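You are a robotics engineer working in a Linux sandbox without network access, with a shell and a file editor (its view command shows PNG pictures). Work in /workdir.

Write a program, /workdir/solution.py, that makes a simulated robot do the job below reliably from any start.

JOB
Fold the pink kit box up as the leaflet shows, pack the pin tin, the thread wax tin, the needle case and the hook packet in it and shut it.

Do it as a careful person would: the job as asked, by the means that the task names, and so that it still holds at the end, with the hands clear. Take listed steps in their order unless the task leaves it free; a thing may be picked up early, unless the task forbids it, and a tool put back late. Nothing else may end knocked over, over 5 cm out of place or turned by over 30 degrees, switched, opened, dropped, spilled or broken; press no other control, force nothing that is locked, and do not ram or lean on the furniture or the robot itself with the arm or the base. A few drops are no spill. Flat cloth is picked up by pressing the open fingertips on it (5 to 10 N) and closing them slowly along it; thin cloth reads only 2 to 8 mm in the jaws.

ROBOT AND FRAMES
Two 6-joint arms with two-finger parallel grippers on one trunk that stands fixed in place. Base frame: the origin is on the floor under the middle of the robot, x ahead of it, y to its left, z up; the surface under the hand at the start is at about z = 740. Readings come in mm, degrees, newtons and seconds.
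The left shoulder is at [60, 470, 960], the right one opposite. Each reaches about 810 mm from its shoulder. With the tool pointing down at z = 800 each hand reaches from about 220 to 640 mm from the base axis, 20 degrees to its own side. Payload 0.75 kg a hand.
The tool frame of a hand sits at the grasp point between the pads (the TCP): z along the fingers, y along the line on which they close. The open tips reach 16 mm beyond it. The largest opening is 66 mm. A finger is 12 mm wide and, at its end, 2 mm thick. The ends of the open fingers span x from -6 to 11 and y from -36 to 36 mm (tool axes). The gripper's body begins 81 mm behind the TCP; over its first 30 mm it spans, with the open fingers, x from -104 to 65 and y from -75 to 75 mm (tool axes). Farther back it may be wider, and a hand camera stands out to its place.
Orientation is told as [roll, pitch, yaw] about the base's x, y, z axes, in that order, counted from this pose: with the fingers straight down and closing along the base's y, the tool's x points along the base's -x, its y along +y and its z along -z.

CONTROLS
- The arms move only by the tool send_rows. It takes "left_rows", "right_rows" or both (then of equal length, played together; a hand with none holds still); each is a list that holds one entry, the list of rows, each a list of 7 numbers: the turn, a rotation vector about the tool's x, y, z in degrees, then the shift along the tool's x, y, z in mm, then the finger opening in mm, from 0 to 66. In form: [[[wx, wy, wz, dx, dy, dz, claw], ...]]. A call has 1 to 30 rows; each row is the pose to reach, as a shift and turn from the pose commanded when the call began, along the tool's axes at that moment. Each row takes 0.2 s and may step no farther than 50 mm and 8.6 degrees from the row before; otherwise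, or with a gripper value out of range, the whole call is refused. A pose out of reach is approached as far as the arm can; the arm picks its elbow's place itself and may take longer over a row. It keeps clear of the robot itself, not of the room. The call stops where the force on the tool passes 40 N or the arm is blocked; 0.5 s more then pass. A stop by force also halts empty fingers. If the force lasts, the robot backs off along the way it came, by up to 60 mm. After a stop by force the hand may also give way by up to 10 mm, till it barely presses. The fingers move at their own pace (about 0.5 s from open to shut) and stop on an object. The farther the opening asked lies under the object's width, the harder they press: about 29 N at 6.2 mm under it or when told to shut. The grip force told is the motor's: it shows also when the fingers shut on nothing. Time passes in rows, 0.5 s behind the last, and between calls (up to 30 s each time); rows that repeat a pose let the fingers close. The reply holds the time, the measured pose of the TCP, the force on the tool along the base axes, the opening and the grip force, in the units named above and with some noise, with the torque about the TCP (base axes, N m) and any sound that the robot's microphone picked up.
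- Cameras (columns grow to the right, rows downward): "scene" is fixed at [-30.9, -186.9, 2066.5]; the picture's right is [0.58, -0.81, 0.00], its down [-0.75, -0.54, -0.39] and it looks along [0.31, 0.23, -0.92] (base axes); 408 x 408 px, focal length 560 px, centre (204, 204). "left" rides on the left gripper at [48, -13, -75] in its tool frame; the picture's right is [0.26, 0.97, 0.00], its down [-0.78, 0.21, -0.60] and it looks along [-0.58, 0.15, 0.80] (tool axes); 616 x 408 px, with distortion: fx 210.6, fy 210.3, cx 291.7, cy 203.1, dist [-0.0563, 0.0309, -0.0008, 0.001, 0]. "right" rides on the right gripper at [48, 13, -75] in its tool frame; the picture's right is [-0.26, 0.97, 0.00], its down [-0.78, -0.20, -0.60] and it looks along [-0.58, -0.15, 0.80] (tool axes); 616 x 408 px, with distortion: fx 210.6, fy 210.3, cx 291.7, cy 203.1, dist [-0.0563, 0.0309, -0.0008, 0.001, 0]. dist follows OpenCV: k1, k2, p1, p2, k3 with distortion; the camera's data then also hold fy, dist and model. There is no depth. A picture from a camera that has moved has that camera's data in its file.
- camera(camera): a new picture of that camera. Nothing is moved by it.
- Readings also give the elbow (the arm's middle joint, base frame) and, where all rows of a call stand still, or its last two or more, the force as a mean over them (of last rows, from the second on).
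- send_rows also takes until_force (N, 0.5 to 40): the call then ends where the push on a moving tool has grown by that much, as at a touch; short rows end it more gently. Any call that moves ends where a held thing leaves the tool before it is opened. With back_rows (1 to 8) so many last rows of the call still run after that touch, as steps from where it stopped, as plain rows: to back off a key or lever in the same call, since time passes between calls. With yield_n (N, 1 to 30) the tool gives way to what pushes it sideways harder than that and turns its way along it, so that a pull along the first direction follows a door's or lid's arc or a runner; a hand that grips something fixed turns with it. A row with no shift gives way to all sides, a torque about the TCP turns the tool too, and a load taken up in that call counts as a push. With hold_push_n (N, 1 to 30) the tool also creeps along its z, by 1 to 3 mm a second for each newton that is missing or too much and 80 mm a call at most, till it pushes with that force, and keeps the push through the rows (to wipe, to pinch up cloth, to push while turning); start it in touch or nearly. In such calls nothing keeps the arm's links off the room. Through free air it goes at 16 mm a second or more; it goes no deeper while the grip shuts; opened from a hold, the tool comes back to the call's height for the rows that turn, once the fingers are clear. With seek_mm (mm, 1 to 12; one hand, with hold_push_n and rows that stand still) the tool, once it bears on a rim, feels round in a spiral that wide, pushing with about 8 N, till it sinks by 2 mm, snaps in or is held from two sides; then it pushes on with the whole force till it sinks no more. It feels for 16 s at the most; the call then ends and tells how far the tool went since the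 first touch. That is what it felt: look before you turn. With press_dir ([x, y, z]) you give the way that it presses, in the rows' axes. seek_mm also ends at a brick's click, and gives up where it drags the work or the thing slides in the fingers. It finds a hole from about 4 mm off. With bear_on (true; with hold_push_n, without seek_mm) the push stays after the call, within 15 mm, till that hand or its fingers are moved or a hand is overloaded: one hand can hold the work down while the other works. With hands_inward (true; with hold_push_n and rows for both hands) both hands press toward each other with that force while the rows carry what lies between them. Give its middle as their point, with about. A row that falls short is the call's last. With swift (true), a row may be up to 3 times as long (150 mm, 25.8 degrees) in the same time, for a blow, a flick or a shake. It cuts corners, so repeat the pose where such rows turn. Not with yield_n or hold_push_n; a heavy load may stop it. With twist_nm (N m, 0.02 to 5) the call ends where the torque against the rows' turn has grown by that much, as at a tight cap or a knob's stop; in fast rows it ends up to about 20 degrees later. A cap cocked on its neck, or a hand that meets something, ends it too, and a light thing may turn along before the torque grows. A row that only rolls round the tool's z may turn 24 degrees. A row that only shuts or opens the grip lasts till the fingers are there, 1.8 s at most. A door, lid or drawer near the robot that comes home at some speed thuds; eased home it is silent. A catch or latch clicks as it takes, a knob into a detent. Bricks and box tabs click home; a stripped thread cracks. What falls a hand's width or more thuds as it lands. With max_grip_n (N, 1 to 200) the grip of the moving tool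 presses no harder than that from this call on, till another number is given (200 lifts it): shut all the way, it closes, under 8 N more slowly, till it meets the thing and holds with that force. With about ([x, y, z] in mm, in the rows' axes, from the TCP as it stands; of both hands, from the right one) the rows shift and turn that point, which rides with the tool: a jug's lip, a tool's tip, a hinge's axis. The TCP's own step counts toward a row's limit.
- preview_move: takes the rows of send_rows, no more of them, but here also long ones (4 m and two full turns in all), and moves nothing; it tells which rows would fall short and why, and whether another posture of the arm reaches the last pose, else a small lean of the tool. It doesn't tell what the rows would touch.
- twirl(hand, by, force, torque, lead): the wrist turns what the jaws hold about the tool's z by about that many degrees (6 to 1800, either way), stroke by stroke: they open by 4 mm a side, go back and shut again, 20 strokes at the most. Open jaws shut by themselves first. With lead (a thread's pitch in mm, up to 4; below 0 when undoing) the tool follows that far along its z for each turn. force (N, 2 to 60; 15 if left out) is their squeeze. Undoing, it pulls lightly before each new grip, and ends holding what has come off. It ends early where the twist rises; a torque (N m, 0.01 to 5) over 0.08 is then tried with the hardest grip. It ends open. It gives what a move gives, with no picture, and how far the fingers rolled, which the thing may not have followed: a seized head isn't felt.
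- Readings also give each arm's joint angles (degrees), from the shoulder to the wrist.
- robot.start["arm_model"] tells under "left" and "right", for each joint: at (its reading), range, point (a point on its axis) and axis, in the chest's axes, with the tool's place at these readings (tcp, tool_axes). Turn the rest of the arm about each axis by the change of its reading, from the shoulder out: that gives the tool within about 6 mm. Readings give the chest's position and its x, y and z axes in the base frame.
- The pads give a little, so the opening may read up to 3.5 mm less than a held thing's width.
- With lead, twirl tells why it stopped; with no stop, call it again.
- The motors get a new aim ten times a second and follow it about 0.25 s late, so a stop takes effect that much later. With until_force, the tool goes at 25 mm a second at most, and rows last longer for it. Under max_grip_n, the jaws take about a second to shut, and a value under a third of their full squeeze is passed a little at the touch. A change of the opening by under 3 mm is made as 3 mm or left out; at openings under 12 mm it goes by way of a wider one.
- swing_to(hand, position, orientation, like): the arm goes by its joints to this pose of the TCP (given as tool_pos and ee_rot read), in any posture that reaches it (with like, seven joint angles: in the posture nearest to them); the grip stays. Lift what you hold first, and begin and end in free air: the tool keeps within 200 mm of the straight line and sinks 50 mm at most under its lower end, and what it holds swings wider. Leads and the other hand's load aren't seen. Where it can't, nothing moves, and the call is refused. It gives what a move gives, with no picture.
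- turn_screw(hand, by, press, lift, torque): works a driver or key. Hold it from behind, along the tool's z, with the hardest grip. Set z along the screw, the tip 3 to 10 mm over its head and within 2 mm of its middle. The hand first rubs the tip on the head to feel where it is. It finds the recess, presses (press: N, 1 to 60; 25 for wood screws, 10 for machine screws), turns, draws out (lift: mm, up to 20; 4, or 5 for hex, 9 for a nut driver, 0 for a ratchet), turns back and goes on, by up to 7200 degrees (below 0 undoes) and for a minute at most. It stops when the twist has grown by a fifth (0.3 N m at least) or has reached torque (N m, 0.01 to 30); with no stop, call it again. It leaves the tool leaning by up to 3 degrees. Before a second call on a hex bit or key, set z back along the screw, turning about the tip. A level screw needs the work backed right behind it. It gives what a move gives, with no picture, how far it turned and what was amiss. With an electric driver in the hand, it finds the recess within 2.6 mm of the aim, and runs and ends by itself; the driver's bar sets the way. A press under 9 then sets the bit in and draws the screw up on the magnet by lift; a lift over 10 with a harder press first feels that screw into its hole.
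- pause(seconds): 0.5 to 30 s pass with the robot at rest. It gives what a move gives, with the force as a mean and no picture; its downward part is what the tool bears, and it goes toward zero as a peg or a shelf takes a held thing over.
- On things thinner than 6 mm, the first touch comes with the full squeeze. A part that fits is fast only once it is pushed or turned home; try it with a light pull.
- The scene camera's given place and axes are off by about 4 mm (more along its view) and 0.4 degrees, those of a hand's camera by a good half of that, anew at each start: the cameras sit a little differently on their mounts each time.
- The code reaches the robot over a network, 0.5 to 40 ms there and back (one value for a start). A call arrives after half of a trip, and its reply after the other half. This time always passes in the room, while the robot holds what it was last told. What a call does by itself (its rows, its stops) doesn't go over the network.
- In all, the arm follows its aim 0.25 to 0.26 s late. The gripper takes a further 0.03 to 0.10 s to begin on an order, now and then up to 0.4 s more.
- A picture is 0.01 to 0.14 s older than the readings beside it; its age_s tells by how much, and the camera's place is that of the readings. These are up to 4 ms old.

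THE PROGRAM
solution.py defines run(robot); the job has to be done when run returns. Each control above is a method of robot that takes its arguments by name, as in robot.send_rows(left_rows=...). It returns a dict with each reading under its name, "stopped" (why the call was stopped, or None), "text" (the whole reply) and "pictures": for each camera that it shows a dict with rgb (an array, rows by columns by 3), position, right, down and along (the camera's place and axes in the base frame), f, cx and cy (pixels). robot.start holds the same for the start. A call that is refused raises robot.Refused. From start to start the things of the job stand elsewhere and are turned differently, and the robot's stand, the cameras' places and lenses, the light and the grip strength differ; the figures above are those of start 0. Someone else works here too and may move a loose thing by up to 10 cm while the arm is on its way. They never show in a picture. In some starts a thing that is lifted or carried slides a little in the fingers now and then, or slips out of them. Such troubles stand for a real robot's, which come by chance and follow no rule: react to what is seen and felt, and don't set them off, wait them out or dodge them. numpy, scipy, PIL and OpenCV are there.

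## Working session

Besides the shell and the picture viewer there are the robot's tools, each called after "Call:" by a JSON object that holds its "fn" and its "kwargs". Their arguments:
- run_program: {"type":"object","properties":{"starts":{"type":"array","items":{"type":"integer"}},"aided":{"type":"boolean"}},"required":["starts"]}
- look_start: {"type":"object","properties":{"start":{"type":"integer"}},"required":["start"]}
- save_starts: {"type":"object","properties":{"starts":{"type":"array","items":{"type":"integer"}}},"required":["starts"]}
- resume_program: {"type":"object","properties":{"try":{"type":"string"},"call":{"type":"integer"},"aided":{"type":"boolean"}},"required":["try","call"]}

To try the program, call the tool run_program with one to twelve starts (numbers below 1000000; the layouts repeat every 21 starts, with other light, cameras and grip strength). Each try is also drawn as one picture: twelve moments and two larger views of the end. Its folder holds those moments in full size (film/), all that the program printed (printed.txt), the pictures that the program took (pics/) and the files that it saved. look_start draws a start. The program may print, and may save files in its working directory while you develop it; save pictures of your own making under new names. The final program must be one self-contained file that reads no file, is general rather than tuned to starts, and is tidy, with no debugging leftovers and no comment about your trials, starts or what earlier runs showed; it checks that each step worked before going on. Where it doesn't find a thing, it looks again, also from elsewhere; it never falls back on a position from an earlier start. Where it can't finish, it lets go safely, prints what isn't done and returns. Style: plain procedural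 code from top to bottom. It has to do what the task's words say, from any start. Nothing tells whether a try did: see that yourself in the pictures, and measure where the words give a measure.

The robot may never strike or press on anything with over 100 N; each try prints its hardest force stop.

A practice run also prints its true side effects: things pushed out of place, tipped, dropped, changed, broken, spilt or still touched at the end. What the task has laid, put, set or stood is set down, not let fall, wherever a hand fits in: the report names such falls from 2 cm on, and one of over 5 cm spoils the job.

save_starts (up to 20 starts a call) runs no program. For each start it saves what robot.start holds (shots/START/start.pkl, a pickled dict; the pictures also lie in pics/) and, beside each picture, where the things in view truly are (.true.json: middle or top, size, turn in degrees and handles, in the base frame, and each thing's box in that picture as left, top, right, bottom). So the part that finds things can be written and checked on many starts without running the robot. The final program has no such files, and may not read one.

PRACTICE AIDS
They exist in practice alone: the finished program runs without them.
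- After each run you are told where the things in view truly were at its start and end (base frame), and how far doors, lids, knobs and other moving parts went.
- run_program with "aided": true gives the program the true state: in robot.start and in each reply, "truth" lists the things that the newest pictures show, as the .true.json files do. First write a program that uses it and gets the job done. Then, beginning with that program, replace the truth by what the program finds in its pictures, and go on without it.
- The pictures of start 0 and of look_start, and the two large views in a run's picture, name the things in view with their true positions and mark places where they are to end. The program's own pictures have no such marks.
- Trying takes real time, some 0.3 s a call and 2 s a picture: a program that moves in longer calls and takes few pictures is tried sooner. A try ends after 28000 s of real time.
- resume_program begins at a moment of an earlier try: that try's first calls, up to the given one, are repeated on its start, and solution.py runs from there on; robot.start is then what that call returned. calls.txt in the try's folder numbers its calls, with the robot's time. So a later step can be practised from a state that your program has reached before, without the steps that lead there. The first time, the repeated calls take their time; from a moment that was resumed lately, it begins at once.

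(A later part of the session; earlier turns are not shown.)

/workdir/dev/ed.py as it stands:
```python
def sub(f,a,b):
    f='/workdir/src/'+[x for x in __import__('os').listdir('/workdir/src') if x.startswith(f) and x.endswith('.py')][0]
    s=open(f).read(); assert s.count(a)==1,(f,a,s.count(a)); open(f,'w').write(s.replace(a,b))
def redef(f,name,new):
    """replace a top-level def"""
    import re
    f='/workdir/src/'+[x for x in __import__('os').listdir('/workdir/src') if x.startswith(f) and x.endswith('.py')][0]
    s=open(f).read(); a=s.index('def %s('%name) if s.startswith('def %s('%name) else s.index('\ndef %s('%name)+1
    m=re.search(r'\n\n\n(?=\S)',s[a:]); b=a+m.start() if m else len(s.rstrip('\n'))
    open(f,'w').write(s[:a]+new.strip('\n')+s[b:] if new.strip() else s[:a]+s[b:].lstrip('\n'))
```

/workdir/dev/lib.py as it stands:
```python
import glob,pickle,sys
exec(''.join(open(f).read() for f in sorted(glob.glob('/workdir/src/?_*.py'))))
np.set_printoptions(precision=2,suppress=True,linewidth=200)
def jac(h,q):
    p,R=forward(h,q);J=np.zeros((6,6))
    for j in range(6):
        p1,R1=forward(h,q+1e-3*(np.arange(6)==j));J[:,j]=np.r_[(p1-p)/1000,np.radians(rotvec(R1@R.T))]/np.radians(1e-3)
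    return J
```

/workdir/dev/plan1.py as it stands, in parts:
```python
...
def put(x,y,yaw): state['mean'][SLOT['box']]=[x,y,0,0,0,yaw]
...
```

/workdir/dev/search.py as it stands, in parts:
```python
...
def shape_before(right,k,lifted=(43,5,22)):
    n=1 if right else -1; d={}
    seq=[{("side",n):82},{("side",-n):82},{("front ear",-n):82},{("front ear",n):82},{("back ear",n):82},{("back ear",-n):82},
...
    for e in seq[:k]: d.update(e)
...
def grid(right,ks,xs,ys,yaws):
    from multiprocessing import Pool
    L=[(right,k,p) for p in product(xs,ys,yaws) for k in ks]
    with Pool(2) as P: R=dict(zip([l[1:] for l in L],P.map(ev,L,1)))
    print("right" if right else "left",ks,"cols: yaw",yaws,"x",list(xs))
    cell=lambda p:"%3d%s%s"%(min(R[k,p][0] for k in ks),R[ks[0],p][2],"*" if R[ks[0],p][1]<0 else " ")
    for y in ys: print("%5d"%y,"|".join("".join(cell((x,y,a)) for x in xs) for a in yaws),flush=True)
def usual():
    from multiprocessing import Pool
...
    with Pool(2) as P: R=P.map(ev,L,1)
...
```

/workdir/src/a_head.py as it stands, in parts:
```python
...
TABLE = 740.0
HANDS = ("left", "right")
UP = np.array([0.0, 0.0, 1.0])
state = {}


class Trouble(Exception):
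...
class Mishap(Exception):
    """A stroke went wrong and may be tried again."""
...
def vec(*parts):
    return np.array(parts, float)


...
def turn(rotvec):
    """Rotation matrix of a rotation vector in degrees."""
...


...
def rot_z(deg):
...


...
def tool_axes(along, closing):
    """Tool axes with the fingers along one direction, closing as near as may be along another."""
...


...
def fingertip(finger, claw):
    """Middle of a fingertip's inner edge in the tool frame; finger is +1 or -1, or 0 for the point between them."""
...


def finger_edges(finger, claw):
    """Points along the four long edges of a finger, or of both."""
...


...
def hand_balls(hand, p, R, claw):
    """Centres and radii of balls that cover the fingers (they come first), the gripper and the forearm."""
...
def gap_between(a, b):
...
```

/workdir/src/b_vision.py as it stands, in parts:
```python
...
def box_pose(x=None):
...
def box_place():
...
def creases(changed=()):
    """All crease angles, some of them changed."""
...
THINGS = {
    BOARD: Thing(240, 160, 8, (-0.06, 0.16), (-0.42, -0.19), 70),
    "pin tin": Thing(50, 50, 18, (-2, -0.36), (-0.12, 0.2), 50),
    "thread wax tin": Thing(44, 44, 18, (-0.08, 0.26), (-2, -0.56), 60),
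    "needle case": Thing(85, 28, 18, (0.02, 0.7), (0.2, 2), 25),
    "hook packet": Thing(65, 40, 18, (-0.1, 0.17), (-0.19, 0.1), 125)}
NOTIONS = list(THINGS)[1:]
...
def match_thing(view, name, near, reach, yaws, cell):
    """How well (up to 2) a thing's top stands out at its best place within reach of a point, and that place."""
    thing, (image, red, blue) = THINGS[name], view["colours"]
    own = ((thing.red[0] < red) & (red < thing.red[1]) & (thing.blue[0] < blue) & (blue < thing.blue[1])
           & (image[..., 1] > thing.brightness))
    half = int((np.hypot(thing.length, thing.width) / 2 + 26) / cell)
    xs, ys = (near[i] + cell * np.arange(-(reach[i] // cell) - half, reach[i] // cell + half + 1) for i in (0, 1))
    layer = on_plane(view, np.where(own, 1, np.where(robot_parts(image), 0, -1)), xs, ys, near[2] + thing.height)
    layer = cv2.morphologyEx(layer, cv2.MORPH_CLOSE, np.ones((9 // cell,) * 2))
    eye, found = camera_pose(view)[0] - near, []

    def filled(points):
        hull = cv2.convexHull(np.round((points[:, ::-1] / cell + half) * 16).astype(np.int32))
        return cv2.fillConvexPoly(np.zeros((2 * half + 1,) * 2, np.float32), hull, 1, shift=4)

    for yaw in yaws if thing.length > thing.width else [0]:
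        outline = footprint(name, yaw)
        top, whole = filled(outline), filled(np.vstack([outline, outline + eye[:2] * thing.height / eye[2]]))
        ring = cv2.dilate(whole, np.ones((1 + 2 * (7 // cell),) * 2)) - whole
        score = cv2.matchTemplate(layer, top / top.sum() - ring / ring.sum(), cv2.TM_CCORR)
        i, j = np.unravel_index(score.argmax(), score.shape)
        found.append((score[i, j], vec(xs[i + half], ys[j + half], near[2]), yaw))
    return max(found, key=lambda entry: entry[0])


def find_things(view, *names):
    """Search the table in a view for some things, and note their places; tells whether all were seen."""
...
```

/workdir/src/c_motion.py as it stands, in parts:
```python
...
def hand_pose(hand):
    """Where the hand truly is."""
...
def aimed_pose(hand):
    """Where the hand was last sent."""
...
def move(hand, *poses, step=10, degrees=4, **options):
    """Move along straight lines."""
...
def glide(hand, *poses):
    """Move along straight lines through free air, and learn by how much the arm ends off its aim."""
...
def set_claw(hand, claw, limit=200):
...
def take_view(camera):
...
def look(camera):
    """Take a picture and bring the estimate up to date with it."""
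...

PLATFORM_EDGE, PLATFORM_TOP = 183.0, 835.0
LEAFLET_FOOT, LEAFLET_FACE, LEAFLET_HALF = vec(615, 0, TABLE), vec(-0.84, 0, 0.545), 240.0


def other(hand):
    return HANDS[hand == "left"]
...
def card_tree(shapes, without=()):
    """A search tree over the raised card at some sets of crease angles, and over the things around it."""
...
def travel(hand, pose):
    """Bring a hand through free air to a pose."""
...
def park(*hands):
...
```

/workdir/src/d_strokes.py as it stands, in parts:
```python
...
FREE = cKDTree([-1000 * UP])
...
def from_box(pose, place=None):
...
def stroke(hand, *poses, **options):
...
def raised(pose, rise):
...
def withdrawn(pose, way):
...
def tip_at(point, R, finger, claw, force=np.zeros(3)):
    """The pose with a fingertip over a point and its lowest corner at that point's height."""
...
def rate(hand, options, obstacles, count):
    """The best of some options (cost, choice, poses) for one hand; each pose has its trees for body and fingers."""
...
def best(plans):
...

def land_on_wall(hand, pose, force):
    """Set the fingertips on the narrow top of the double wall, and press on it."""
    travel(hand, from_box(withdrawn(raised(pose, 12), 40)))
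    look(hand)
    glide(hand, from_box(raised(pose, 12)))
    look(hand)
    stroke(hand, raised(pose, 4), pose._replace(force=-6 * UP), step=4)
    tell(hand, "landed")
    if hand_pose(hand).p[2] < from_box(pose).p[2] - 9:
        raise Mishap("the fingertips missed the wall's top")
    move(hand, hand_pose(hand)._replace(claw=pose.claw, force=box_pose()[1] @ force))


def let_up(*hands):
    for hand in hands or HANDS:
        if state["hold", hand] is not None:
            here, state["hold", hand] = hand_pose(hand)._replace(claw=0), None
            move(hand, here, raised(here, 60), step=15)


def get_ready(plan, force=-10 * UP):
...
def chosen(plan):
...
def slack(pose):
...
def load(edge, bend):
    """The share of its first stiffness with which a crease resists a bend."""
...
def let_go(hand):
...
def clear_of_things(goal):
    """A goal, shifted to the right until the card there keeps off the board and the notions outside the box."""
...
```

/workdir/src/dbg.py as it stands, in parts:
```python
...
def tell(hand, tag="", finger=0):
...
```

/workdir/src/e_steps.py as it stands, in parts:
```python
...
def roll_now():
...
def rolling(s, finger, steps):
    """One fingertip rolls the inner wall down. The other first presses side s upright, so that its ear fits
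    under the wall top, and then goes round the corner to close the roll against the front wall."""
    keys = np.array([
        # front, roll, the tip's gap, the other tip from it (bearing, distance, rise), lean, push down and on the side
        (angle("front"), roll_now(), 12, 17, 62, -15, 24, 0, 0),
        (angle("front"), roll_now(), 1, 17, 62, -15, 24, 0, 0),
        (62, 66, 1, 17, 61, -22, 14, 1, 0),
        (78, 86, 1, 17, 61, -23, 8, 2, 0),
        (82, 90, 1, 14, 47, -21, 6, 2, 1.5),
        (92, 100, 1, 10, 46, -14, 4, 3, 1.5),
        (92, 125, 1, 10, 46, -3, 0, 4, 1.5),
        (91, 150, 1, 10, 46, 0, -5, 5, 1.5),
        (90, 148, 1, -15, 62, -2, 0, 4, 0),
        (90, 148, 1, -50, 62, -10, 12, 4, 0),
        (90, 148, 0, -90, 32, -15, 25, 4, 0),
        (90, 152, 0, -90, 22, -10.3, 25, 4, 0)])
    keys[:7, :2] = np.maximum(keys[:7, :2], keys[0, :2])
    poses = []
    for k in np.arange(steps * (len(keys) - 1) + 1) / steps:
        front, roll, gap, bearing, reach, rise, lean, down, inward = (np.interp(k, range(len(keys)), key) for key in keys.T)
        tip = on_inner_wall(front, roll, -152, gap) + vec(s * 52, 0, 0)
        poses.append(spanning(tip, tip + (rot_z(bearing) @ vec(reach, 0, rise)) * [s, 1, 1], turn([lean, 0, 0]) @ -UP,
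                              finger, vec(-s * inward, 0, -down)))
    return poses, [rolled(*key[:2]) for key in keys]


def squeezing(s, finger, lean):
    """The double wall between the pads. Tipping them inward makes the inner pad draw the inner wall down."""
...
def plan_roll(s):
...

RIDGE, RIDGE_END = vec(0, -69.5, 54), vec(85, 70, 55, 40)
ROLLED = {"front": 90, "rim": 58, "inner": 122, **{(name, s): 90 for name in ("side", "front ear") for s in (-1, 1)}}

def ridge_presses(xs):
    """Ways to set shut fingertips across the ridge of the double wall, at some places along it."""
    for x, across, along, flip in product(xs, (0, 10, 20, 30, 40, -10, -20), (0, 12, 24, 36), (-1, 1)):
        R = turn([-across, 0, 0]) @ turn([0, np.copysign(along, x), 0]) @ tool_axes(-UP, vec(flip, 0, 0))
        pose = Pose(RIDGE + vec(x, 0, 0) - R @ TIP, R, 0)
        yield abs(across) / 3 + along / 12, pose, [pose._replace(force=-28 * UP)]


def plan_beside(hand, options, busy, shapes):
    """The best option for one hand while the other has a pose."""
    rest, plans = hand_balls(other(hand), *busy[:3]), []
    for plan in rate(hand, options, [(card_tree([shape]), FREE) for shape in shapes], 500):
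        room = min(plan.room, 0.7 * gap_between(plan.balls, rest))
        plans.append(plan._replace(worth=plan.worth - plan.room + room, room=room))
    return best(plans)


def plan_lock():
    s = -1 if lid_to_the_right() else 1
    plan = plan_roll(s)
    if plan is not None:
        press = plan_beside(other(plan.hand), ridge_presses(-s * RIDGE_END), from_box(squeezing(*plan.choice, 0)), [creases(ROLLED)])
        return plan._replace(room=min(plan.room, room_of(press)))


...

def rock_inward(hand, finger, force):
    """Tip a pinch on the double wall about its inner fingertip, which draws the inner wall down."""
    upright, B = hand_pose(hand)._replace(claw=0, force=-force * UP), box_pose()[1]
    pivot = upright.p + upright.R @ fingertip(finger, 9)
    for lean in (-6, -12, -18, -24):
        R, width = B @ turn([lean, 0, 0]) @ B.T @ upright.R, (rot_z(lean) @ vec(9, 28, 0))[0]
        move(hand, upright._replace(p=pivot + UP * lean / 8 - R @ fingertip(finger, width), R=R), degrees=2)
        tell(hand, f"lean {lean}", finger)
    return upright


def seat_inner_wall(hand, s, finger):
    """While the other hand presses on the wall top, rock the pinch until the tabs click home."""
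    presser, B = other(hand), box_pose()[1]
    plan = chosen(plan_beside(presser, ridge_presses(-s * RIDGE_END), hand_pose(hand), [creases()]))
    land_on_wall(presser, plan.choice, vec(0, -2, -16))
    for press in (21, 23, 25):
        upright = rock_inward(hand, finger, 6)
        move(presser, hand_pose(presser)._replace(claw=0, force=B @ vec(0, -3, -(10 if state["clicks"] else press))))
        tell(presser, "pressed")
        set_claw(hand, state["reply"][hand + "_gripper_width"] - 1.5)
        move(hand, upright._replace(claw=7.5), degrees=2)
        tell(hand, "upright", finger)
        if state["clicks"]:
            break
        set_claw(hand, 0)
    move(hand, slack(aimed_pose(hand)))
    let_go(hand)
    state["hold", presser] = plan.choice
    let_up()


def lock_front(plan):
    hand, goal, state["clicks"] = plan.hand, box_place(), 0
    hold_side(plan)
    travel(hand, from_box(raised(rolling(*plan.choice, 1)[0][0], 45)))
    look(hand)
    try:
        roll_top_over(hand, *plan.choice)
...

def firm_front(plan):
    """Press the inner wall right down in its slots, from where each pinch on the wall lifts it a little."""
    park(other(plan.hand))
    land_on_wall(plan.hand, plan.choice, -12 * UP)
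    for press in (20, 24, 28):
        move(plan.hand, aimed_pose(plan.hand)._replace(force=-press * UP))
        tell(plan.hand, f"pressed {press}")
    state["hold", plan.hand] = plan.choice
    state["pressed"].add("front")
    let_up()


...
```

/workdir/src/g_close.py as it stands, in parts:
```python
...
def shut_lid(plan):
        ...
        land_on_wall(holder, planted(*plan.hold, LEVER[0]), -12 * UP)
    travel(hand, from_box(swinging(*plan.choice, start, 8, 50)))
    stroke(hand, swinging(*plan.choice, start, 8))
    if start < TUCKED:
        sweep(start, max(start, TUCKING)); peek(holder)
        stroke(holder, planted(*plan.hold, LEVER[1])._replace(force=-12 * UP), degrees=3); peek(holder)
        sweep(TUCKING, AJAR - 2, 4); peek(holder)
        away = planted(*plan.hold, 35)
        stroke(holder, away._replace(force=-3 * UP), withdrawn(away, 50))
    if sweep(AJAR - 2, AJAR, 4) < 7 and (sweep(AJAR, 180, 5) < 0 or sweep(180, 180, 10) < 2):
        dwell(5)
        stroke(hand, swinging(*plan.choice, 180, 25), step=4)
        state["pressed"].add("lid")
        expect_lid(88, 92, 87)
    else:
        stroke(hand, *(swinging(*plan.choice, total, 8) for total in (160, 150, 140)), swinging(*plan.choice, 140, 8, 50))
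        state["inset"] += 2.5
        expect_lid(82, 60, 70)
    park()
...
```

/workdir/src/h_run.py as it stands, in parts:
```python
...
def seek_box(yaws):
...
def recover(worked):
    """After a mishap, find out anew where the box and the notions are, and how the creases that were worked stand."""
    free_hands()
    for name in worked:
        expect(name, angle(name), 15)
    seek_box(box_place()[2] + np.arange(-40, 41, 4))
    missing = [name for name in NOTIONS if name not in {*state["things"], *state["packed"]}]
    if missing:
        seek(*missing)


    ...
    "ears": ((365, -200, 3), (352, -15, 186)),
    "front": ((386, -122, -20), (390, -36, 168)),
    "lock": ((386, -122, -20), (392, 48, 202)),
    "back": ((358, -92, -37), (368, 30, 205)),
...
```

```bash
cd /workdir && cat src/dbg.py dev/mk.py dev/ed.py dev/mis.sh dev/seg.sh dev/search.py
```

```text
import pickle, time, copy, warnings
warnings.simplefilter("ignore")
np.set_printoptions(precision=1, suppress=True, linewidth=200)
OUT = open("dbg.txt", "w")
def say(*a): print(" ".join(" ".join(map(str, a)).split()).replace("[ ", "[").replace(" ]", "]"), file=OUT, flush=True)
CALLS = [0]
TRACE = []; SEEN = {}; WATCH = []
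TRUTH = {}
QUIET = []
TN = {"floor": "", "front": " front wall", "rim": " wall top", "inner": " inner wall", "back": " back wall", "lid": " lid", "flap": " lid flap"}
for s_, n_ in ((-1, " left"), (1, " right")):
    TN.update({("side", s_): n_ + " side", ("front ear", s_): n_ + " front ear", ("back ear", s_): n_ + " back ear", ("wing", s_): n_ + " lid wing"})
def short(n): return n if isinstance(n, str) else n[0][0] + n[0].split()[-1][0:2] + "-+"[n[1] > 0]
class Spy:
    def __init__(s, r): s.r = r; s.start = r.start; s.Refused = r.Refused; s.note(r.start)
    def note(s, r):
        if r.get("truth"):
            TRUTH.clear(); TRUTH.update({t["name"]: t for t in r["truth"]})
    def __getattr__(s, n):
        def f(**k):
            CALLS[0] += 1
            r = getattr(s.r, n)(**k); s.note(r)
            extra = [l for l in r["text"].split("\n") if not l.startswith(("time_s", "left_", "right_", "chest", "left joints", "right joints", "taken", "stops so far"))]
            for t in r.get("truth") or []:
                if "now" in t:
                    old = SEEN.get(t["name"], t["now"]); SEEN[t["name"]] = t["now"]
                    if abs(t["now"] - old) > 6 and any("pink kit box" + TN[q] == t["name"] for q in WATCH): say(f"KNOCK [{CALLS[0]}] {t['name'][13:]} {old} -> {t['now']}")
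            if CALLS[0] in TRACE: state["reply"] = r; [tell(h, "trace " + n) for h in HANDS[:1]]
            if extra: say("  [%d]" % CALLS[0], " | ".join(extra))
            return r
        return f
def truth_line():
    b = TRUTH.get("pink kit box")
    return (f"({b['centre'][0]:.0f},{b['centre'][1]:.0f},{b['centre'][2]-740:.0f},{b['yaw']:.0f}" + (f",t{b['tilt']}) " if b['tilt'] else ") ") if b else "") + " ".join(f"{short(n)}={TRUTH['pink kit box' + TN[n]]['now']:.0f}" for n in NAMES[1:] if n not in QUIET and "pink kit box" + TN[n] in TRUTH and abs(TRUTH['pink kit box' + TN[n]]['now']) > .5)
def est_line():
    return f"{state['mean'][SLOT['box']][[0,1,5]]} " + " ".join(f"{short(n)}={angle(n):.0f}" for n in NAMES[1:] if n not in QUIET and abs(angle(n)) > .5)
def tip_now(h, finger):
    p, R, w, _ = hand_pose(h); b, B = box_pose()
    return np.r_[((p + R @ fingertip(finger, w) - b) @ B)[:2], (finger_edges(finger, w) @ R[2]).min() + p[2] - 740]
def tell(hand, tag="", finger=0):
    p, R = hand_pose(hand)[:2]; b, B = box_pose(); r = state["reply"]
    say(f"[{CALLS[0]}] {tag} {hand[0]} tip{tip_now(hand, finger)} err{(p-aimed_pose(hand)[0])@B} F{np.linalg.norm(r[hand+'_contact_force']):.0f} w{r[hand+'_gripper_width']} g{r[hand+'_grip_force']} {truth_line()}")
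def cheat():
    state["mean"][SLOT["creases"][1:]] = [TRUTH["pink kit box" + TN[n]]["now"] if "pink kit box" + TN[n] in TRUTH else angle(n) for n in NAMES[1:]]
def plan_line(p):
    np.set_printoptions(precision=1, suppress=True, linewidth=200, legacy="1.25")
    h='' if p.hold is None else ' hold '+str(p.hold) if not isinstance(p.hold, Pose) else ' hold %s l%.0f'%((p.hold.p+p.hold.R@TIP)[:2].round().astype(int),np.degrees(np.arccos(-p.hold.R[2,2])))
    c = p.choice
    if isinstance(c, Pose): c = '%s l%.0f'%((c.p+c.R@TIP)[:2].round().astype(int),np.degrees(np.arccos(-c.R[2,2])))
    elif isinstance(c[0], Edge): c = (c[0].spot, *c[1:])
    return 'PLAN %.0f/%.0f %s %s%s'%(p.worth,p.room,p.hand[0],c,h)
def project(view, X):
    o, C = camera_pose(view); Y = (np.atleast_2d(X) - o) @ C
    uv = cv2.projectPoints(Y, np.zeros(3), np.zeros(3), *lens(view["picture"]))[0].reshape(-1, 2)
    uv[(Y[:, 2] < 5) | (abs(Y[:, :2] / Y[:, 2:]).max(1) > 2.2)] = -99
    return uv
def overlay(view, name):
    im = view["picture"]["rgb"][..., ::-1].copy(); b, B = box_pose(); o, C = camera_in_box(view, state["mean"])
    pts = np.vstack([model_edges(panel_frames(state["mean"][SLOT["creases"]]), o, C, view["picture"]["f"], c)[1][::1 + c] for c in (0, 1)])
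    if len(pts):
        for u, v in project(view, pts @ B.T + b):
            if 0 <= u < im.shape[1] - 1 and 0 <= v < im.shape[0] - 1: im[int(round(v)), int(round(u))] = (0, 255, 255)
    cv2.putText(im, name, (4, 14), 0, .5, (255, 255, 0))
    cv2.imwrite(f"o_{CALLS[0]:03d}_{view['camera']}.png", im)
def peek(camera, tag=""):
    pic = state["robot"].camera(camera=camera)["pictures"][camera]
    im = pic["rgb"][..., ::-1].copy(); cv2.putText(im, f"{CALLS[0]} {tag}", (4, 14), 0, .5, (255, 255, 0))
    cv2.imwrite(f"o_{CALLS[0]:03d}_{camera}.png", im)
_look = look
LASTVIEW = [None]
_take_view = take_view
def take_view(camera): LASTVIEW[0] = _take_view(camera); return LASTVIEW[0]
CHEAT = [False]
def look(camera, *a, **k):
    pre = {k: copy.deepcopy(state[k]) for k in ("mean", "cov", "base", "things", ("mount", "left"), ("mount", "right"))}
    try: v = _look(camera, *a, **k)
    except Mishap: overlay(LASTVIEW[0], "LOST"); raise
    finally:
        w = LASTVIEW[0]; pic = dict(w["picture"]); pic["rgb"] = cv2.imencode(".png", pic["rgb"])[1]
        pickle.dump((pre, camera, pic, w["read"], dict(TRUTH), STEP[0]), open(f"v_{CALLS[0]:03d}.pkl", "wb"))
    overlay(v, str(CALLS[0]))
    say(f"[{CALLS[0]}] look {camera} {v['fit'].share:.2f}/{len(v['edges'][0])} EST {est_line()}  TRUE {truth_line()}")
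    if CHEAT[0]: cheat()
    return v
STEP = [0]
def checkpoint(name, attempt=0):
    tag = f"{STEP[0]:02d}" + (f"_{attempt}" if attempt else "") + "x" * (DEPTH[0] > 1) if " " in name else name
    pickle.dump(({k: tuple(v) if isinstance(v, Pose) else v for k, v in state.items() if k != "robot"}, CALLS[0]), open(f"cp_{tag}.pkl", "wb")); say(f"CP {tag} call {CALLS[0]} t={state['reply']['time_s']:.0f}")
def restore(robot, blob):
    import base64, zlib
    st, CALLS[0] = pickle.loads(zlib.decompress(base64.b64decode(blob))); state.clear(); state["base"] = "floor"; state["things"] = {}; state["clicks"] = 2; state.update({"pressed": set(), "packed": set(), "fallen": set(), "inset": 0, ("strained", "left"): True, ("strained", "right"): True}); state.update(st); state["robot"] = Spy(robot)
    for h in HANDS: state["hold", h] = Pose(*state["hold", h]) if state.get(("hold", h)) else None
_carry_out = carry_out
def carry_out(step):
    QUIET[:] = [n for n in NAMES if n not in step.worked and not (step.worked and PANELS[step.worked[0]][0] == n)] if "inner" not in step.worked else [n for n in NAMES if n[0] in ("back ear", "wing") or n in ("flap",)]
    if "home" in step.what: QUIET[:] = [n for n in NAMES if n not in ("rim", "inner", "front")]
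    if "click" in step.what: QUIET[:] = [n for n in NAMES if n[0] == "wing" or n in ("flap",)]
    if "shut" in step.what: QUIET[:] = [n for n in NAMES if n[0] in ("front ear",)]
    DEPTH[0] += 1
    WATCH[:] = [n for n in NAMES[1:] if n not in step.worked and not (n[0] == "side" and "ear" in step.what) and not (n[0] in ("side", "front ear") and "click" in step.what) and not (n[0] == "wing" and "shut" in step.what) and not (n == "rim" and "home" in step.what) and not (n == "inner" and "home" in step.what)]
    try: _carry_out(step)
    finally: DEPTH[0] -= 1
    if DEPTH[0]: return
    QUIET[:] = []; say("DONE", step.what, "EST", est_line(), "TRUE", truth_line()); STEP[0] += 1
    if STEP[0] == LAST[0]: checkpoint("next step"); raise Trouble("dev stop")
LAST = [99]; DEPTH = [0]
_run = run
def run(robot):
    if BLOB is None: return _run(Spy(robot))
    restore(robot, BLOB); STEP[0] = FIRST
    try:
        if "right" not in state: state["right"] = False
        for step in job_steps(state["right"])[FIRST:]: carry_out(step)
    except (Trouble, Mishap) as e: say("STOP", e); print("STOP", e)
    free_hands(); peek("scene")
_job_steps = job_steps
def job_steps(right): state["right"] = right; return _job_steps(right)
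"""usage: mk.py [run step [last]] [+extra.py] -> solution.py"""
import sys,glob,base64,zlib,pickle
a=[x for x in sys.argv[1:] if x[0]!='+']; extra=[x[1:] for x in sys.argv[1:] if x[0]=='+']
s=''.join(open(f).read() for f in sorted(glob.glob('src/?_*.py')))+open('src/dbg.py').read()
if len(a)>1:
    d=sorted(glob.glob(f'runs/{a[0]}*'))[-1]; tag,_,first=a[1].partition(':')
    st,n=pickle.load(open(f'{d}/cp_{tag}.pkl','rb'));st['reply']={k:v for k,v in st['reply'].items() if k not in('pictures','truth')}
    s+='BLOB=%r\nFIRST=%d\n'%(base64.b64encode(zlib.compress(pickle.dumps((st,n)))),int(first or tag[:2]));print('resume',d,'at call',n)
    if len(a)>2: s+='LAST[0]=%s\n'%a[2]
else: s+='BLOB=None\n'+('LAST[0]=%s\n'%a[0] if a else '')
open('solution.py','w').write(s+''.join(open(f).read() for f in extra)); compile(open('solution.py').read(),'s','exec')
def sub(f,a,b):
    f='/workdir/src/'+[x for x in __import__('os').listdir('/workdir/src') if x.startswith(f) and x.endswith('.py')][0]
    s=open(f).read(); assert s.count(a)==1,(f,a,s.count(a)); open(f,'w').write(s.replace(a,b))
def redef(f,name,new):
    """replace a top-level def"""
    import re
    f='/workdir/src/'+[x for x in __import__('os').listdir('/workdir/src') if x.startswith(f) and x.endswith('.py')][0]
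    s=open(f).read(); a=s.index('def %s('%name) if s.startswith('def %s('%name) else s.index('\ndef %s('%name)+1
    m=re.search(r'\n\n\n(?=\S)',s[a:]); b=a+m.start() if m else len(s.rstrip('\n'))
    open(f,'w').write(s[:a]+new.strip('\n')+s[b:] if new.strip() else s[:a]+s[b:].lstrip('\n'))
#!/bin/bash
for d in runs/$1_start*; do echo "## $d"; awk '/^=====/{step=$0; sub(/ [0-9]$/,"",step)} /^MISHAP|^STOP/||(/^KNOCK/&&step!~/side up|raise the front/){print substr(step,7,32) " :: " substr($0,1,100)}' $d/dbg.txt | uniq -c | cut -c6-; done
#!/bin/bash
# seg.sh run pattern [from] [n]
awk -v p="$2" '/^=====/{on=index($0,p)} on' runs/$1/dbg.txt | grep -v "^CP" | sed -E 's/ (ssi|fea|bea)[-+]=(89|90|91)//g; s/front=/f/g; s/rim=/r/g; s/inner=/i/g; s/\. / /g' | cut -c1-${W:-190} | tail -n +${3:-1} | head -${4:-60}
exec(open('/workdir/dev/plan1.py').read())
def say(*a): pass
TRUTH={}
def board(y=283,yaw=12):
    state["things"]={BOARD:(vec(455,y,740),yaw)}
    for n,(d,a) in {"pin tin":((68,40),0),"thread wax tin":((70,-40),0),"needle case":((-5,0),90),"hook packet":((-78,0),90)}.items():
        state["things"][n]=(vec(455,y,748)+rot_z(yaw)@vec(*d,0),yaw+a)
board()
def shape_before(right,k,lifted=(43,5,22)):
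    n=1 if right else -1; d={}
    seq=[{("side",n):82},{("side",-n):82},{("front ear",-n):82},{("front ear",n):82},{("back ear",n):82},{("back ear",-n):82},
      dict(zip(("front","rim","inner"),lifted)),{"front":37,"rim":8,"inner":52},{**ROLLED,"rim":85,"inner":95},{},{"back":41},{"flap":70},{("wing",-1):96},{("wing",1):96}]
    for e in seq[:k]: d.update(e)
    setc(d); state["base"]="back" if 11<=k<=14 else "floor"; state["clicks"]=2*(k>8)
OPT={}
def ev(a):
    right,k,pl=a; put(*pl); shape_before(right,k,**OPT); pl=vec(*pl)
    gap=clear_of_things(pl)[1]-pl[1]; rc=room_for_card(pl)
    if rc<2: return -9,gap,'x'
    p=job_steps(right)[k].plan()
    return (-9,gap,'-') if p is None else (max(-9,round(p.room if not OPT.get('w') else p.worth)),gap,p.hand[0])
def grid(right,ks,xs,ys,yaws):
    from multiprocessing import Pool
    L=[(right,k,p) for p in product(xs,ys,yaws) for k in ks]
    with Pool(2) as P: R=dict(zip([l[1:] for l in L],P.map(ev,L,1)))
    print("right" if right else "left",ks,"cols: yaw",yaws,"x",list(xs))
    cell=lambda p:"%3d%s%s"%(min(R[k,p][0] for k in ks),R[ks[0],p][2],"*" if R[ks[0],p][1]<0 else " ")
    for y in ys: print("%5d"%y,"|".join("".join(cell((x,y,a)) for x in xs) for a in yaws),flush=True)
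def usual():
    from multiprocessing import Pool
    L=[(r,k,job_steps(r)[k].place or job_steps(r)[k-1].place) for r in (False,True) for k in range(21)]
    with Pool(2) as P: R=P.map(ev,L,1)
    for r in (0,1): print(" ".join(f"{k}:{R[21*r+k][0]}{R[21*r+k][2]}{'*'*int(R[21*r+k][1]<0)}" for k in range(21)))
np.set_printoptions(legacy="1.25")
```

```bash
cd /workdir && cp -r src bak/src_068 && cat > /tmp/e1.py <<'EOF'
exec(open('/workdir/dev/ed.py').read())
# fix 3
sub('e_','''    keys[:7, :2] = np.maximum(keys[:7, :2], keys[0, :2])
''','''    if roll_now() > 95:
        keys[:6, 3:6] = (24, 64, -15), (24, 64, -15), (27, 51, -14), (22, 49, -13), (14, 47, -11), (10, 46, -7)
        keys[2:4, 0], keys[2:4, 6], keys[2:4, 8] = (54, 68), (18, 12), 1.5
    keys[:7, :2] = np.maximum(keys[:7, :2], keys[0, :2])
''')
# fix 2
sub('e_','RIDGE, RIDGE_END = vec(0, -69.5, 54), vec(85, 70, 55, 40)','RIDGE_END, ROCK = vec(85, 70, 55, 40), (-6, -12, -18, -24)')
redef('e_','ridge_presses','''
def ridge_presses(xs):
    """Ways to set shut fingertips across the ridge of the double wall, with their lowest corner on it."""
    for x, across, along, flip in product(xs, (0, 10, 20, 30, -10, -20), (0, 12, 24, 36), (-1, 1)):
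        R = turn([-across, 0, 0]) @ turn([0, np.copysign(along, x), 0]) @ tool_axes(-UP, vec(flip, 0, 0))
        pose = tip_at(vec(x, np.interp(across, [-20, 0, 20], [-66.5, -68, -73]), 53), R, 0, 0)
        yield abs(across) / 2.5 + along / 8, pose, [pose._replace(force=-28 * UP)]
''')
redef('e_','plan_beside','''
def rocked(upright, finger, lean):
    """A pinch on the double wall, tipped about its inner fingertip, which draws the inner wall down."""
    B = box_pose()[1]
    R, width = B @ turn([lean, 0, 0]) @ B.T @ upright.R, (rot_z(lean) @ vec(9, 28, 0))[0]
    return upright._replace(p=upright.p + upright.R @ fingertip(finger, 9) + UP * lean / 8 - R @ fingertip(finger, width), R=R)


def plan_presser(hand, s, finger, upright, shape):
    """A press on the ridge for the other hand, clear of the hand that rocks its pinch and then lets go."""
    busy = [rocked(upright, finger, lean)._replace(claw=20) for lean in (0, *ROCK[1::2])] + [withdrawn(upright._replace(claw=30), 60)]
    rest, plans = tuple(map(np.concatenate, zip(*(hand_balls(hand, *pose[:3]) for pose in busy)))), []
    for plan in rate(other(hand), ridge_presses(-s * RIDGE_END), [(card_tree([shape]), FREE)], 500):
        room = min(plan.room, 0.7 * gap_between(plan.balls, rest))
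        plans.append(plan._replace(worth=plan.worth - plan.room + room, room=room))
    return best(plans)
''')
sub('e_','press = plan_beside(other(plan.hand), ridge_presses(-s * RIDGE_END), from_box(squeezing(*plan.choice, 0)), [creases(ROLLED)])',
 'press = plan_presser(plan.hand, *plan.choice, from_box(squeezing(*plan.choice, 0)), creases(ROLLED))')
redef('e_','rock_inward','''
def settle(hand):
    """Push a pinch down until the box rests on the mat."""
    for _ in range(4):
        before = hand_pose(hand)
        move(hand, before._replace(claw=0, force=-9 * UP))
        tell(hand, "settle")
        if before.p[2] - hand_pose(hand).p[2] < 1:
            break
    move(hand, hand_pose(hand)._replace(claw=0, force=-3 * UP))
''')
redef('e_','seat_inner_wall','''
def seat_inner_wall(hand, s, finger):
    """While the other hand presses on the wall top, rock the pinch until the tabs click home."""
    presser, B = other(hand), box_pose()[1]
    for press in (21, 23, 25, 25):
        if state["hold", presser] is None:
            settle(hand)
            land_on_wall(presser, chosen(plan_presser(hand, s, finger, hand_pose(hand), creases())).choice, vec(0, -2, -16))
        upright = hand_pose(hand)._replace(claw=0, force=-6 * UP)
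        for lean in ROCK:
            move(hand, rocked(upright, finger, lean), degrees=2)
            tell(hand, f"lean {lean}", finger)
        if on_wall(presser):
            move(presser, hand_pose(presser)._replace(claw=0, force=B @ vec(0, -3, -(10 if state["clicks"] else press))))
        tell(presser, "pressed")
        set_claw(hand, state["reply"][hand + "_gripper_width"] - 1.5)
        move(hand, upright._replace(claw=7.5), degrees=2)
        tell(hand, "upright", finger)
        if not on_wall(presser):
            leave_wall(presser)
        if state["clicks"]:
            break
        set_claw(hand, 0)
    move(hand, slack(aimed_pose(hand)))
    let_go(hand)
    let_up()
''')
redef('e_','firm_front','''
def firm_front(plan):
    """Press the inner wall right down in its slots, from where each pinch on the wall lifts it a little."""
    park(other(plan.hand))
    land_on_wall(plan.hand, plan.choice, -12 * UP)
    state["pressed"].add("front")
    for press in (20, 24, 27):
        move(plan.hand, aimed_pose(plan.hand)._replace(force=-press * UP))
        tell(plan.hand, f"pressed {press}")
    let_up()
''')
redef('d_','land_on_wall','''
def on_wall(hand):
    """Whether fingertips are as high as the top of the double wall, and have not slid down beside it."""
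    p, R, claw, _ = hand_pose(hand)
    return p[2] + (finger_edges(0, claw) @ R[2]).min() > TABLE + 44


def leave_wall(hand):
    here, state["hold", hand] = hand_pose(hand)._replace(claw=state["claw", hand]), None
    move(hand, here, withdrawn(raised(here, 12), 45), step=15)


def land_on_wall(hand, pose, force):
    """Set the fingertips on the narrow top of the double wall, and press on it."""
    for _ in range(3):
        travel(hand, from_box(withdrawn(raised(pose, 12), 40)))
        look(hand)
        glide(hand, from_box(raised(pose, 12)))
        look(hand)
        state["hold", hand] = pose
        stroke(hand, raised(pose, 4), pose._replace(force=-6 * UP), step=4)
        tell(hand, "landed")
        if on_wall(hand):
            move(hand, hand_pose(hand)._replace(claw=pose.claw, force=box_pose()[1] @ force))
            tell(hand, "bears")
        if on_wall(hand):
            return
        leave_wall(hand)
    raise Mishap("the fingertips miss the wall's top")
''')
sub('g_','''        stroke(holder, away._replace(force=-3 * UP), withdrawn(away, 50))
''','''        stroke(holder, away._replace(force=-3 * UP), withdrawn(away, 50))
        state["hold", holder] = None
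''')
# fix 4
sub('b_','''        score = cv2.matchTemplate(layer, top / top.sum() - ring / ring.sum(), cv2.TM_CCORR)
''','''        score = cv2.matchTemplate(layer, top / top.sum() - ring / ring.sum(), cv2.TM_CCORR)
        score[np.ix_(xs[half:-half] > LEAFLET_FOOT[0] - 15, abs(ys[half:-half]) < LEAFLET_HALF)] = -1
''')
sub('c_','''PLATFORM_EDGE, PLATFORM_TOP = 183.0, 835.0
LEAFLET_FOOT, LEAFLET_FACE, LEAFLET_HALF = vec(615, 0, TABLE), vec(-0.84, 0, 0.545), 240.0


''','')
sub('a_','''UP = np.array([0.0, 0.0, 1.0])
''','''UP = np.array([0.0, 0.0, 1.0])
PLATFORM_EDGE, PLATFORM_TOP = 183.0, 835.0
LEAFLET_FOOT, LEAFLET_FACE, LEAFLET_HALF = np.array([615.0, 0.0, TABLE]), np.array([-0.84, 0.0, 0.545]), 240.0
''')
sub('h_','''    seek_box(box_place()[2] + np.arange(-40, 41, 4))
    missing = [name for name in NOTIONS if name not in {*state["things"], *state["packed"]}]
''','''    seek_box(box_place()[2] + np.arange(-40, 41, 4))
    find_things(take_view("scene"), *(name for name in THINGS if name not in state["packed"]))
    missing = [name for name in NOTIONS if name not in {*state["things"], *state["packed"]}]
''')
EOF
python3 /tmp/e1.py && sed -n '/^# ---.* finding room/,+6p' src/c_motion.py && cat dev/plan1.py && grep -n "hook packet" runs/068_start12/dbg.txt | cut -c1-170 | head -20
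```

```text
# ---------------------------------------------------------------- finding room

def other(hand):
    return HANDS[hand == "left"]


def leaning(spin, lean, toward):
exec(open('/workdir/dev/lib.py').read())
import time
class Rb: pass
r=Rb(); r.start=pickle.load(open('/workdir/shots/9/start.pkl','rb')); begin(r)
def put(x,y,yaw): state['mean'][SLOT['box']]=[x,y,0,0,0,yaw]
def setc(d): state['mean'][SLOT['creases']]=0; state['mean'][SLOT['creases']]=creases(d)
def show(p):
    if p is None: return '-'
    h='' if p.hold is None else ' hold '+str(p.hold) if not isinstance(p.hold, Pose) else ' hold %s l%.0f'%((p.hold.p+p.hold.R@TIP)[:2].round().astype(int),np.degrees(np.arccos(-p.hold.R[2,2])))
    return '%.0f/%.0f %s %s%s'%(p.worth,p.room,p.hand[0],p.choice,h)
def extent():
    b,B=box_pose(); c=card_cloud(creases())@B.T+b; return c.min(0)[:2].round().astype(int),c.max(0)[:2].round().astype(int)
17:thing hook packet 1.31 [634. -108. 740.] 93.0 TRUE [378.0, 305.0, 757.0] -108.0
332:===== pack the hook packet 0
334:packed? hook packet [-46.4 266.9] [29.9 335.9]
340:===== pack the hook packet 1
344:packed? hook packet [-39.5 261.5] [36.8 329.9]
350:===== pack the hook packet 2
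353:packed? hook packet [-34.5 259.2] [41.8 327.3]
359:===== pack the hook packet 3
362:packed? hook packet [-45.3 267.1] [31. 335.7]
368:===== pack the hook packet 4
371:packed? hook packet [-33.7 259.6] [42.6 327.6]
```

```bash
cd /workdir && cat > /tmp/e2.py <<'EOF'
exec(open('/workdir/dev/ed.py').read())
redef('d_','on_wall','''
def tip_height(hand):
    p, R, claw, _ = hand_pose(hand)
    return p[2] + (finger_edges(0, claw) @ R[2]).min() - TABLE


def on_wall(hand):
    """Whether fingertips are as high as the top of the double wall, and have not slid down beside it."""
    return tip_height(hand) > 44
''')
redef('d_','leave_wall','')
sub('d_','        leave_wall(hand)\n','        let_up(hand)\n')
sub('e_','leave_wall(presser)','let_up(presser)')
redef('d_','let_up','''
def let_up(*hands):
    for hand in hands or HANDS:
        if state["hold", hand] is not None:
            here, state["hold", hand] = hand_pose(hand)._replace(claw=state["claw", hand]), None
            move(hand, here, raised(here, 60) if tip_height(hand) < 15 else withdrawn(raised(here, 12), 45), step=15)
''')
EOF
python3 /tmp/e2.py && cat > /tmp/g1.py <<'EOF'
exec(open('/workdir/dev/search.py').read())
from multiprocessing import Pool
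def ev2(a):
    right,pl=a; put(*pl); shape_before(right,8); s=-1 if right else 1
    gap=clear_of_things(vec(*pl))[1]-pl[1]
    plan=plan_roll(s)
    if plan is None: return '   -     '
    p=plan_presser(plan.hand,*plan.choice,from_box(squeezing(*plan.choice,0)),creases(ROLLED))
    if p is None: return '%3d  -    '%plan.room
    z=p.choice.R[:,2]
    return '%3d/%2d a%2dl%2d%s'%(plan.room,p.room,-np.degrees(np.arctan2(z[1],-z[2])),abs(np.degrees(np.arcsin(z[0]))),'*' if gap<0 else ' ')
for right,xs,ys,yaws in ((False,(370,386,402),(-140,-122,-104),(-28,-20,-12)),(True,(376,392,408),(30,48,66),(194,202,210))):
    L=[(right,(x,y,a)) for y in ys for a in yaws for x in xs]
    with Pool(2) as P: R=P.map(ev2,L,1)
    print(right,'x',xs)
    for k in range(0,len(L),3): print(L[k][1][1:],' | '.join(R[k:k+3]))
EOF
OMP_NUM_THREADS=1 timeout 560 python3 /tmp/g1.py
```

```text
False x (370, 386, 402)
(-140, -28)  19/ 7 a29l12  |  22/20 a29l36  |  22/22 a29l24 
(-140, -20)  25/ 7 a29l12  |  25/13 a29l24  |  25/16 a29l24 
(-140, -12)  25/ 5 a29l24  |  25/ 6 a29l24  |  23/ 7 a29l24 
(-122, -28)  18/ 4 a20l12  |  21/11 a 9l36  |  25/23 a29l24 
(-122, -20)  25/ 7 a29l12* |  24/17 a29l36  |  25/21 a29l24 
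(-122, -12)  25/ 7 a29l12* |  24/14 a29l24* |  19/17 a29l24*
(-104, -28)  18/ 2 a10l12* |  21/ 8 a 0l36* |  24/15 a10l24 
(-104, -20)  25/ 4 a20l12* |  25/11 a 9l36* |  24/17 a20l24*
(-104, -12)  25/ 4 a20l12* |  21/17 a29l36* |  14/21 a29l24*
True x (376, 392, 408)
(30, 194)   5/ 2 a 0l12  |  -6/11 a 0l36  |    -     
(30, 202)  18/ 1 a 0l12  |  11/11 a 0l36  |   2/15 a 0l24 
(30, 210)  20/ 1 a 0l12  |  22/11 a 0l36  |  17/20 a 0l36 
(48, 194)  12/ 2 a 0l12  |   3/11 a 0l36  |  -9/17 a 0l36 
(48, 202)  22/ 1 a 0l12* |  17/11 a 0l36  |   9/17 a 0l36 
(48, 210)  18/ 1 a 0l12* |  22/11 a 0l36* |  22/19 a 0l36*
(66, 194)  18/ 0 a 0l24* |  10/10 a10l12* |   1/20 a 9l36*
(66, 202)  22/ 1 a 0l12* |  22/11 a 0l36* |  15/17 a 0l36*
(66, 210)  17/ 1 a 0l12* |  20/11 a 0l36* |  22/19 a 0l36*
```

```bash
cd /workdir && python3 - <<'EOF'
exec(open('/workdir/dev/ed.py').read())
sub('e_','plans.append(plan._replace(worth=plan.worth - plan.room + room, room=room))','plans.append(plan._replace(worth=plan.worth - plan.room + 2 * min(room, 10), room=room))')
EOF
sed -i 's/^for right,xs,ys,yaws in .*/for right,xs,ys,yaws in ((False,(394,402,414),(-134,-122,-110),(-36,-28,-20)),(True,(396,404,412),(18,30,42),(204,210,216))):/' /tmp/g1.py && OMP_NUM_THREADS=1 timeout 560 python3 /tmp/g1.py; python3 -c "
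import pickle,numpy as np
np.set_printoptions(precision=0,suppress=True)
b=pickle.load(open('/workdir/dev/boards.pkl','rb')); print(type(b), str(b)[:1200])"
```

```text
False x (394, 402, 414)
(-134, -36)  12/13 a10l24  |  11/13 a 0l36  |  16/15 a 0l36 
(-134, -28)  23/13 a20l24  |  24/11 a 9l36  |  21/14 a 9l36 
(-134, -20)  25/10 a20l36  |  25/10 a20l36  |  25/12 a20l36 
(-122, -36)  12/11 a 0l36  |  13/15 a 0l36  |  16/13 a 0l24 
(-122, -28)  22/11 a 9l36  |  25/ 9 a10l24  |  25/10 a 0l36 
(-122, -20)  23/10 a20l24  |  25/12 a20l24  |  23/15 a20l24 
(-110, -36)  12/11 a 0l36  |  13/14 a 0l24  |  16/14 a 0l24 
(-110, -28)  23/ 8 a 0l36  |  24/11 a 0l36  |  25/11 a 0l36 
(-110, -20)  24/11 a20l12* |  25/11 a 9l36* |  21/12 a 9l36*
True x (396, 404, 412)
(18, 204)   8/11 a 0l36  |   4/11 a 0l12  |   0/11 a 0l12 
(18, 210)  18/ 8 a 0l12  |  15/11 a 0l12  |  11/11 a 0l12 
(18, 216)  20/11 a 0l12  |  22/11 a 0l12  |  21/11 a 0l12 
(30, 204)  13/11 a 0l36  |   9/11 a 0l12  |   4/11 a 0l12 
(30, 210)  22/ 8 a 0l12  |  19/11 a 0l12  |  15/11 a 0l12 
(30, 216)  18/11 a 0l12  |  20/11 a 0l12  |  22/11 a 0l12 
(42, 204)  17/11 a 0l36  |  13/11 a 0l12  |   9/11 a 0l12 
(42, 210)  22/ 8 a 0l12* |  22/11 a 0l12  |  19/11 a 0l12 
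(42, 216)  17/11 a 0l12* |  18/11 a 0l12* |  20/11 a 0l12*
<class 'dict'> {0: ([444.0, 295.0], 3.0, [385.0, -100.0], 22.0), 1: None, 2: ([462.0, 283.0], 19.0, [396.0, -115.0], -163.0), 3: ([442.0, 279.0], 6.0, [457.0, -120.0], -1.0), 4: ([476.0, 275.0], 3.0, [392.0, -108.0], -177.0), 5: None, 6: None, 7: ([454.0, 292.0], -5.0, [377.0, -102.0], 12.0), 8: ([442.0, 289.0], 1.0, [436.0, -94.0], -12.0), 9: ([460.0, 331.0], 2.0, [448.0, -71.0], 0.0), 10: None, 11: None, 12: None, 13: ([467.0, 329.0], 5.0, [432.0, -75.0], 12.0), 14: None, 15: None, 16: ([458.0, 287.0], 14.0, [392.0, -114.0], 10.0), 17: None, 18: None, 19: None}
```

```bash
cd /workdir && cat > /tmp/g2.py <<'EOF'
exec(open('/workdir/dev/search.py').read())
for k in (6,7,9): grid(False,[k],(386,398,405),(-120,),(-28,-24,-20))
for k in (9,): grid(True,[k],(406,),(30,),(212,))
EOF
OMP_NUM_THREADS=1 timeout 560 python3 /tmp/g2.py
```

```text
left [6] cols: yaw (-28, -24, -20) x [386, 398, 405]
 -120  18r  -9x  -9x | 19r  19r  -9x | 24r  22r  19r 
left [7] cols: yaw (-28, -24, -20) x [386, 398, 405]
 -120  24r  -9x  -9x | 25r  21r  -9x | 25r  22r  20r 
left [9] cols: yaw (-28, -24, -20) x [386, 398, 405]
 -120  25r  -9x  -9x | 25r  25r  -9x | 25r  25r  25r 
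right [9] cols: yaw (212,) x [406]
   30  -9x 
```

```bash
cd /workdir && sed -i 's/^for right,xs,ys,yaws in .*/for right,xs,ys,yaws in ((False,(386,391,396),(-126,-118),(-28,-25,-22)),(True,(394,398,402),(38,46),(200,203))):/' /tmp/g1.py && sed -i "s/'\*' if gap<0 else ' ')/('*' if gap<0 else ' ')+'c%2d'%room_for_card(vec(*pl)))/" /tmp/g1.py && OMP_NUM_THREADS=1 timeout 560 python3 /tmp/g1.py
```

```text
False x (386, 391, 396)
(-126, -28)  21/11 a 9l36 c 5 |  21/11 a 9l36 c 0 |  24/10 a 9l36 c-3
(-126, -25)  22/ 9 a20l12 c11 |  25/13 a20l36 c 7 |  25/ 9 a 9l36 c 3
(-126, -22)  23/13 a20l36 c18 |  25/13 a20l36 c14 |  25/12 a20l24 c10
(-118, -28)  21/11 a 9l36 c 5 |  22/11 a 9l36 c 0 |  23/10 a10l24 c-3
(-118, -25)  25/11 a 9l36 c11 |  24/11 a 9l36 c 7 |  23/10 a 9l36 c 3
(-118, -22)  25/ 8 a20l12 c18 |  25/ 9 a20l12 c14 |  24/12 a20l24 c10
True x (394, 398, 402)
(38, 200)  10/11 a 0l36 c16 |   7/ 9 a 0l12 c13 |   5/11 a 0l12 c10
(38, 203)  15/11 a 0l36 c 9 |  13/ 9 a 0l12 c 6 |  11/11 a 0l12 c 2
(46, 200)  12/11 a 0l36 c16 |  10/ 9 a 0l12 c13 |   8/11 a 0l12 c10
(46, 203)  17/11 a 0l36 c 9 |  15/ 9 a 0l12 c 6 |  13/11 a 0l12 c 2
```

```bash
cd /workdir && python3 - <<'EOF'
exec(open('/workdir/dev/ed.py').read())
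sub('h_','"front": ((386, -122, -20), (390, -36, 168)),','"front": ((388, -119, -26), (390, -36, 168)),')
sub('h_','"lock": ((386, -122, -20), (392, 48, 202)),','"lock": ((388, -119, -26), (397, 45, 203)),')
EOF
cat > /tmp/g2.py <<'EOF'
exec(open('/workdir/dev/search.py').read())
usual()
EOF
OMP_NUM_THREADS=1 timeout 560 python3 /tmp/g2.py; python3 dev/mk.py 068_start17 08 10
```

```text
0:15r 1:19r 2:25r 3:24r 4:18r 5:23r 6:19r 7:24r 8:11r 9:25r 10:14l 11:17l 12:25l 13:20r 14:25r 15:25l 16:25l 17:25l 18:25l 19:23l 20:25r
0:25l 1:15r 2:14l 3:15l 4:19r 5:12r 6:24l 7:10l 8:9l 9:25l 10:24r 11:14r 12:25l 13:20r 14:25r 15:25l 16:25l 17:25l 18:25l 19:23l 20:25r
resume runs/068_start17 at call 198
```

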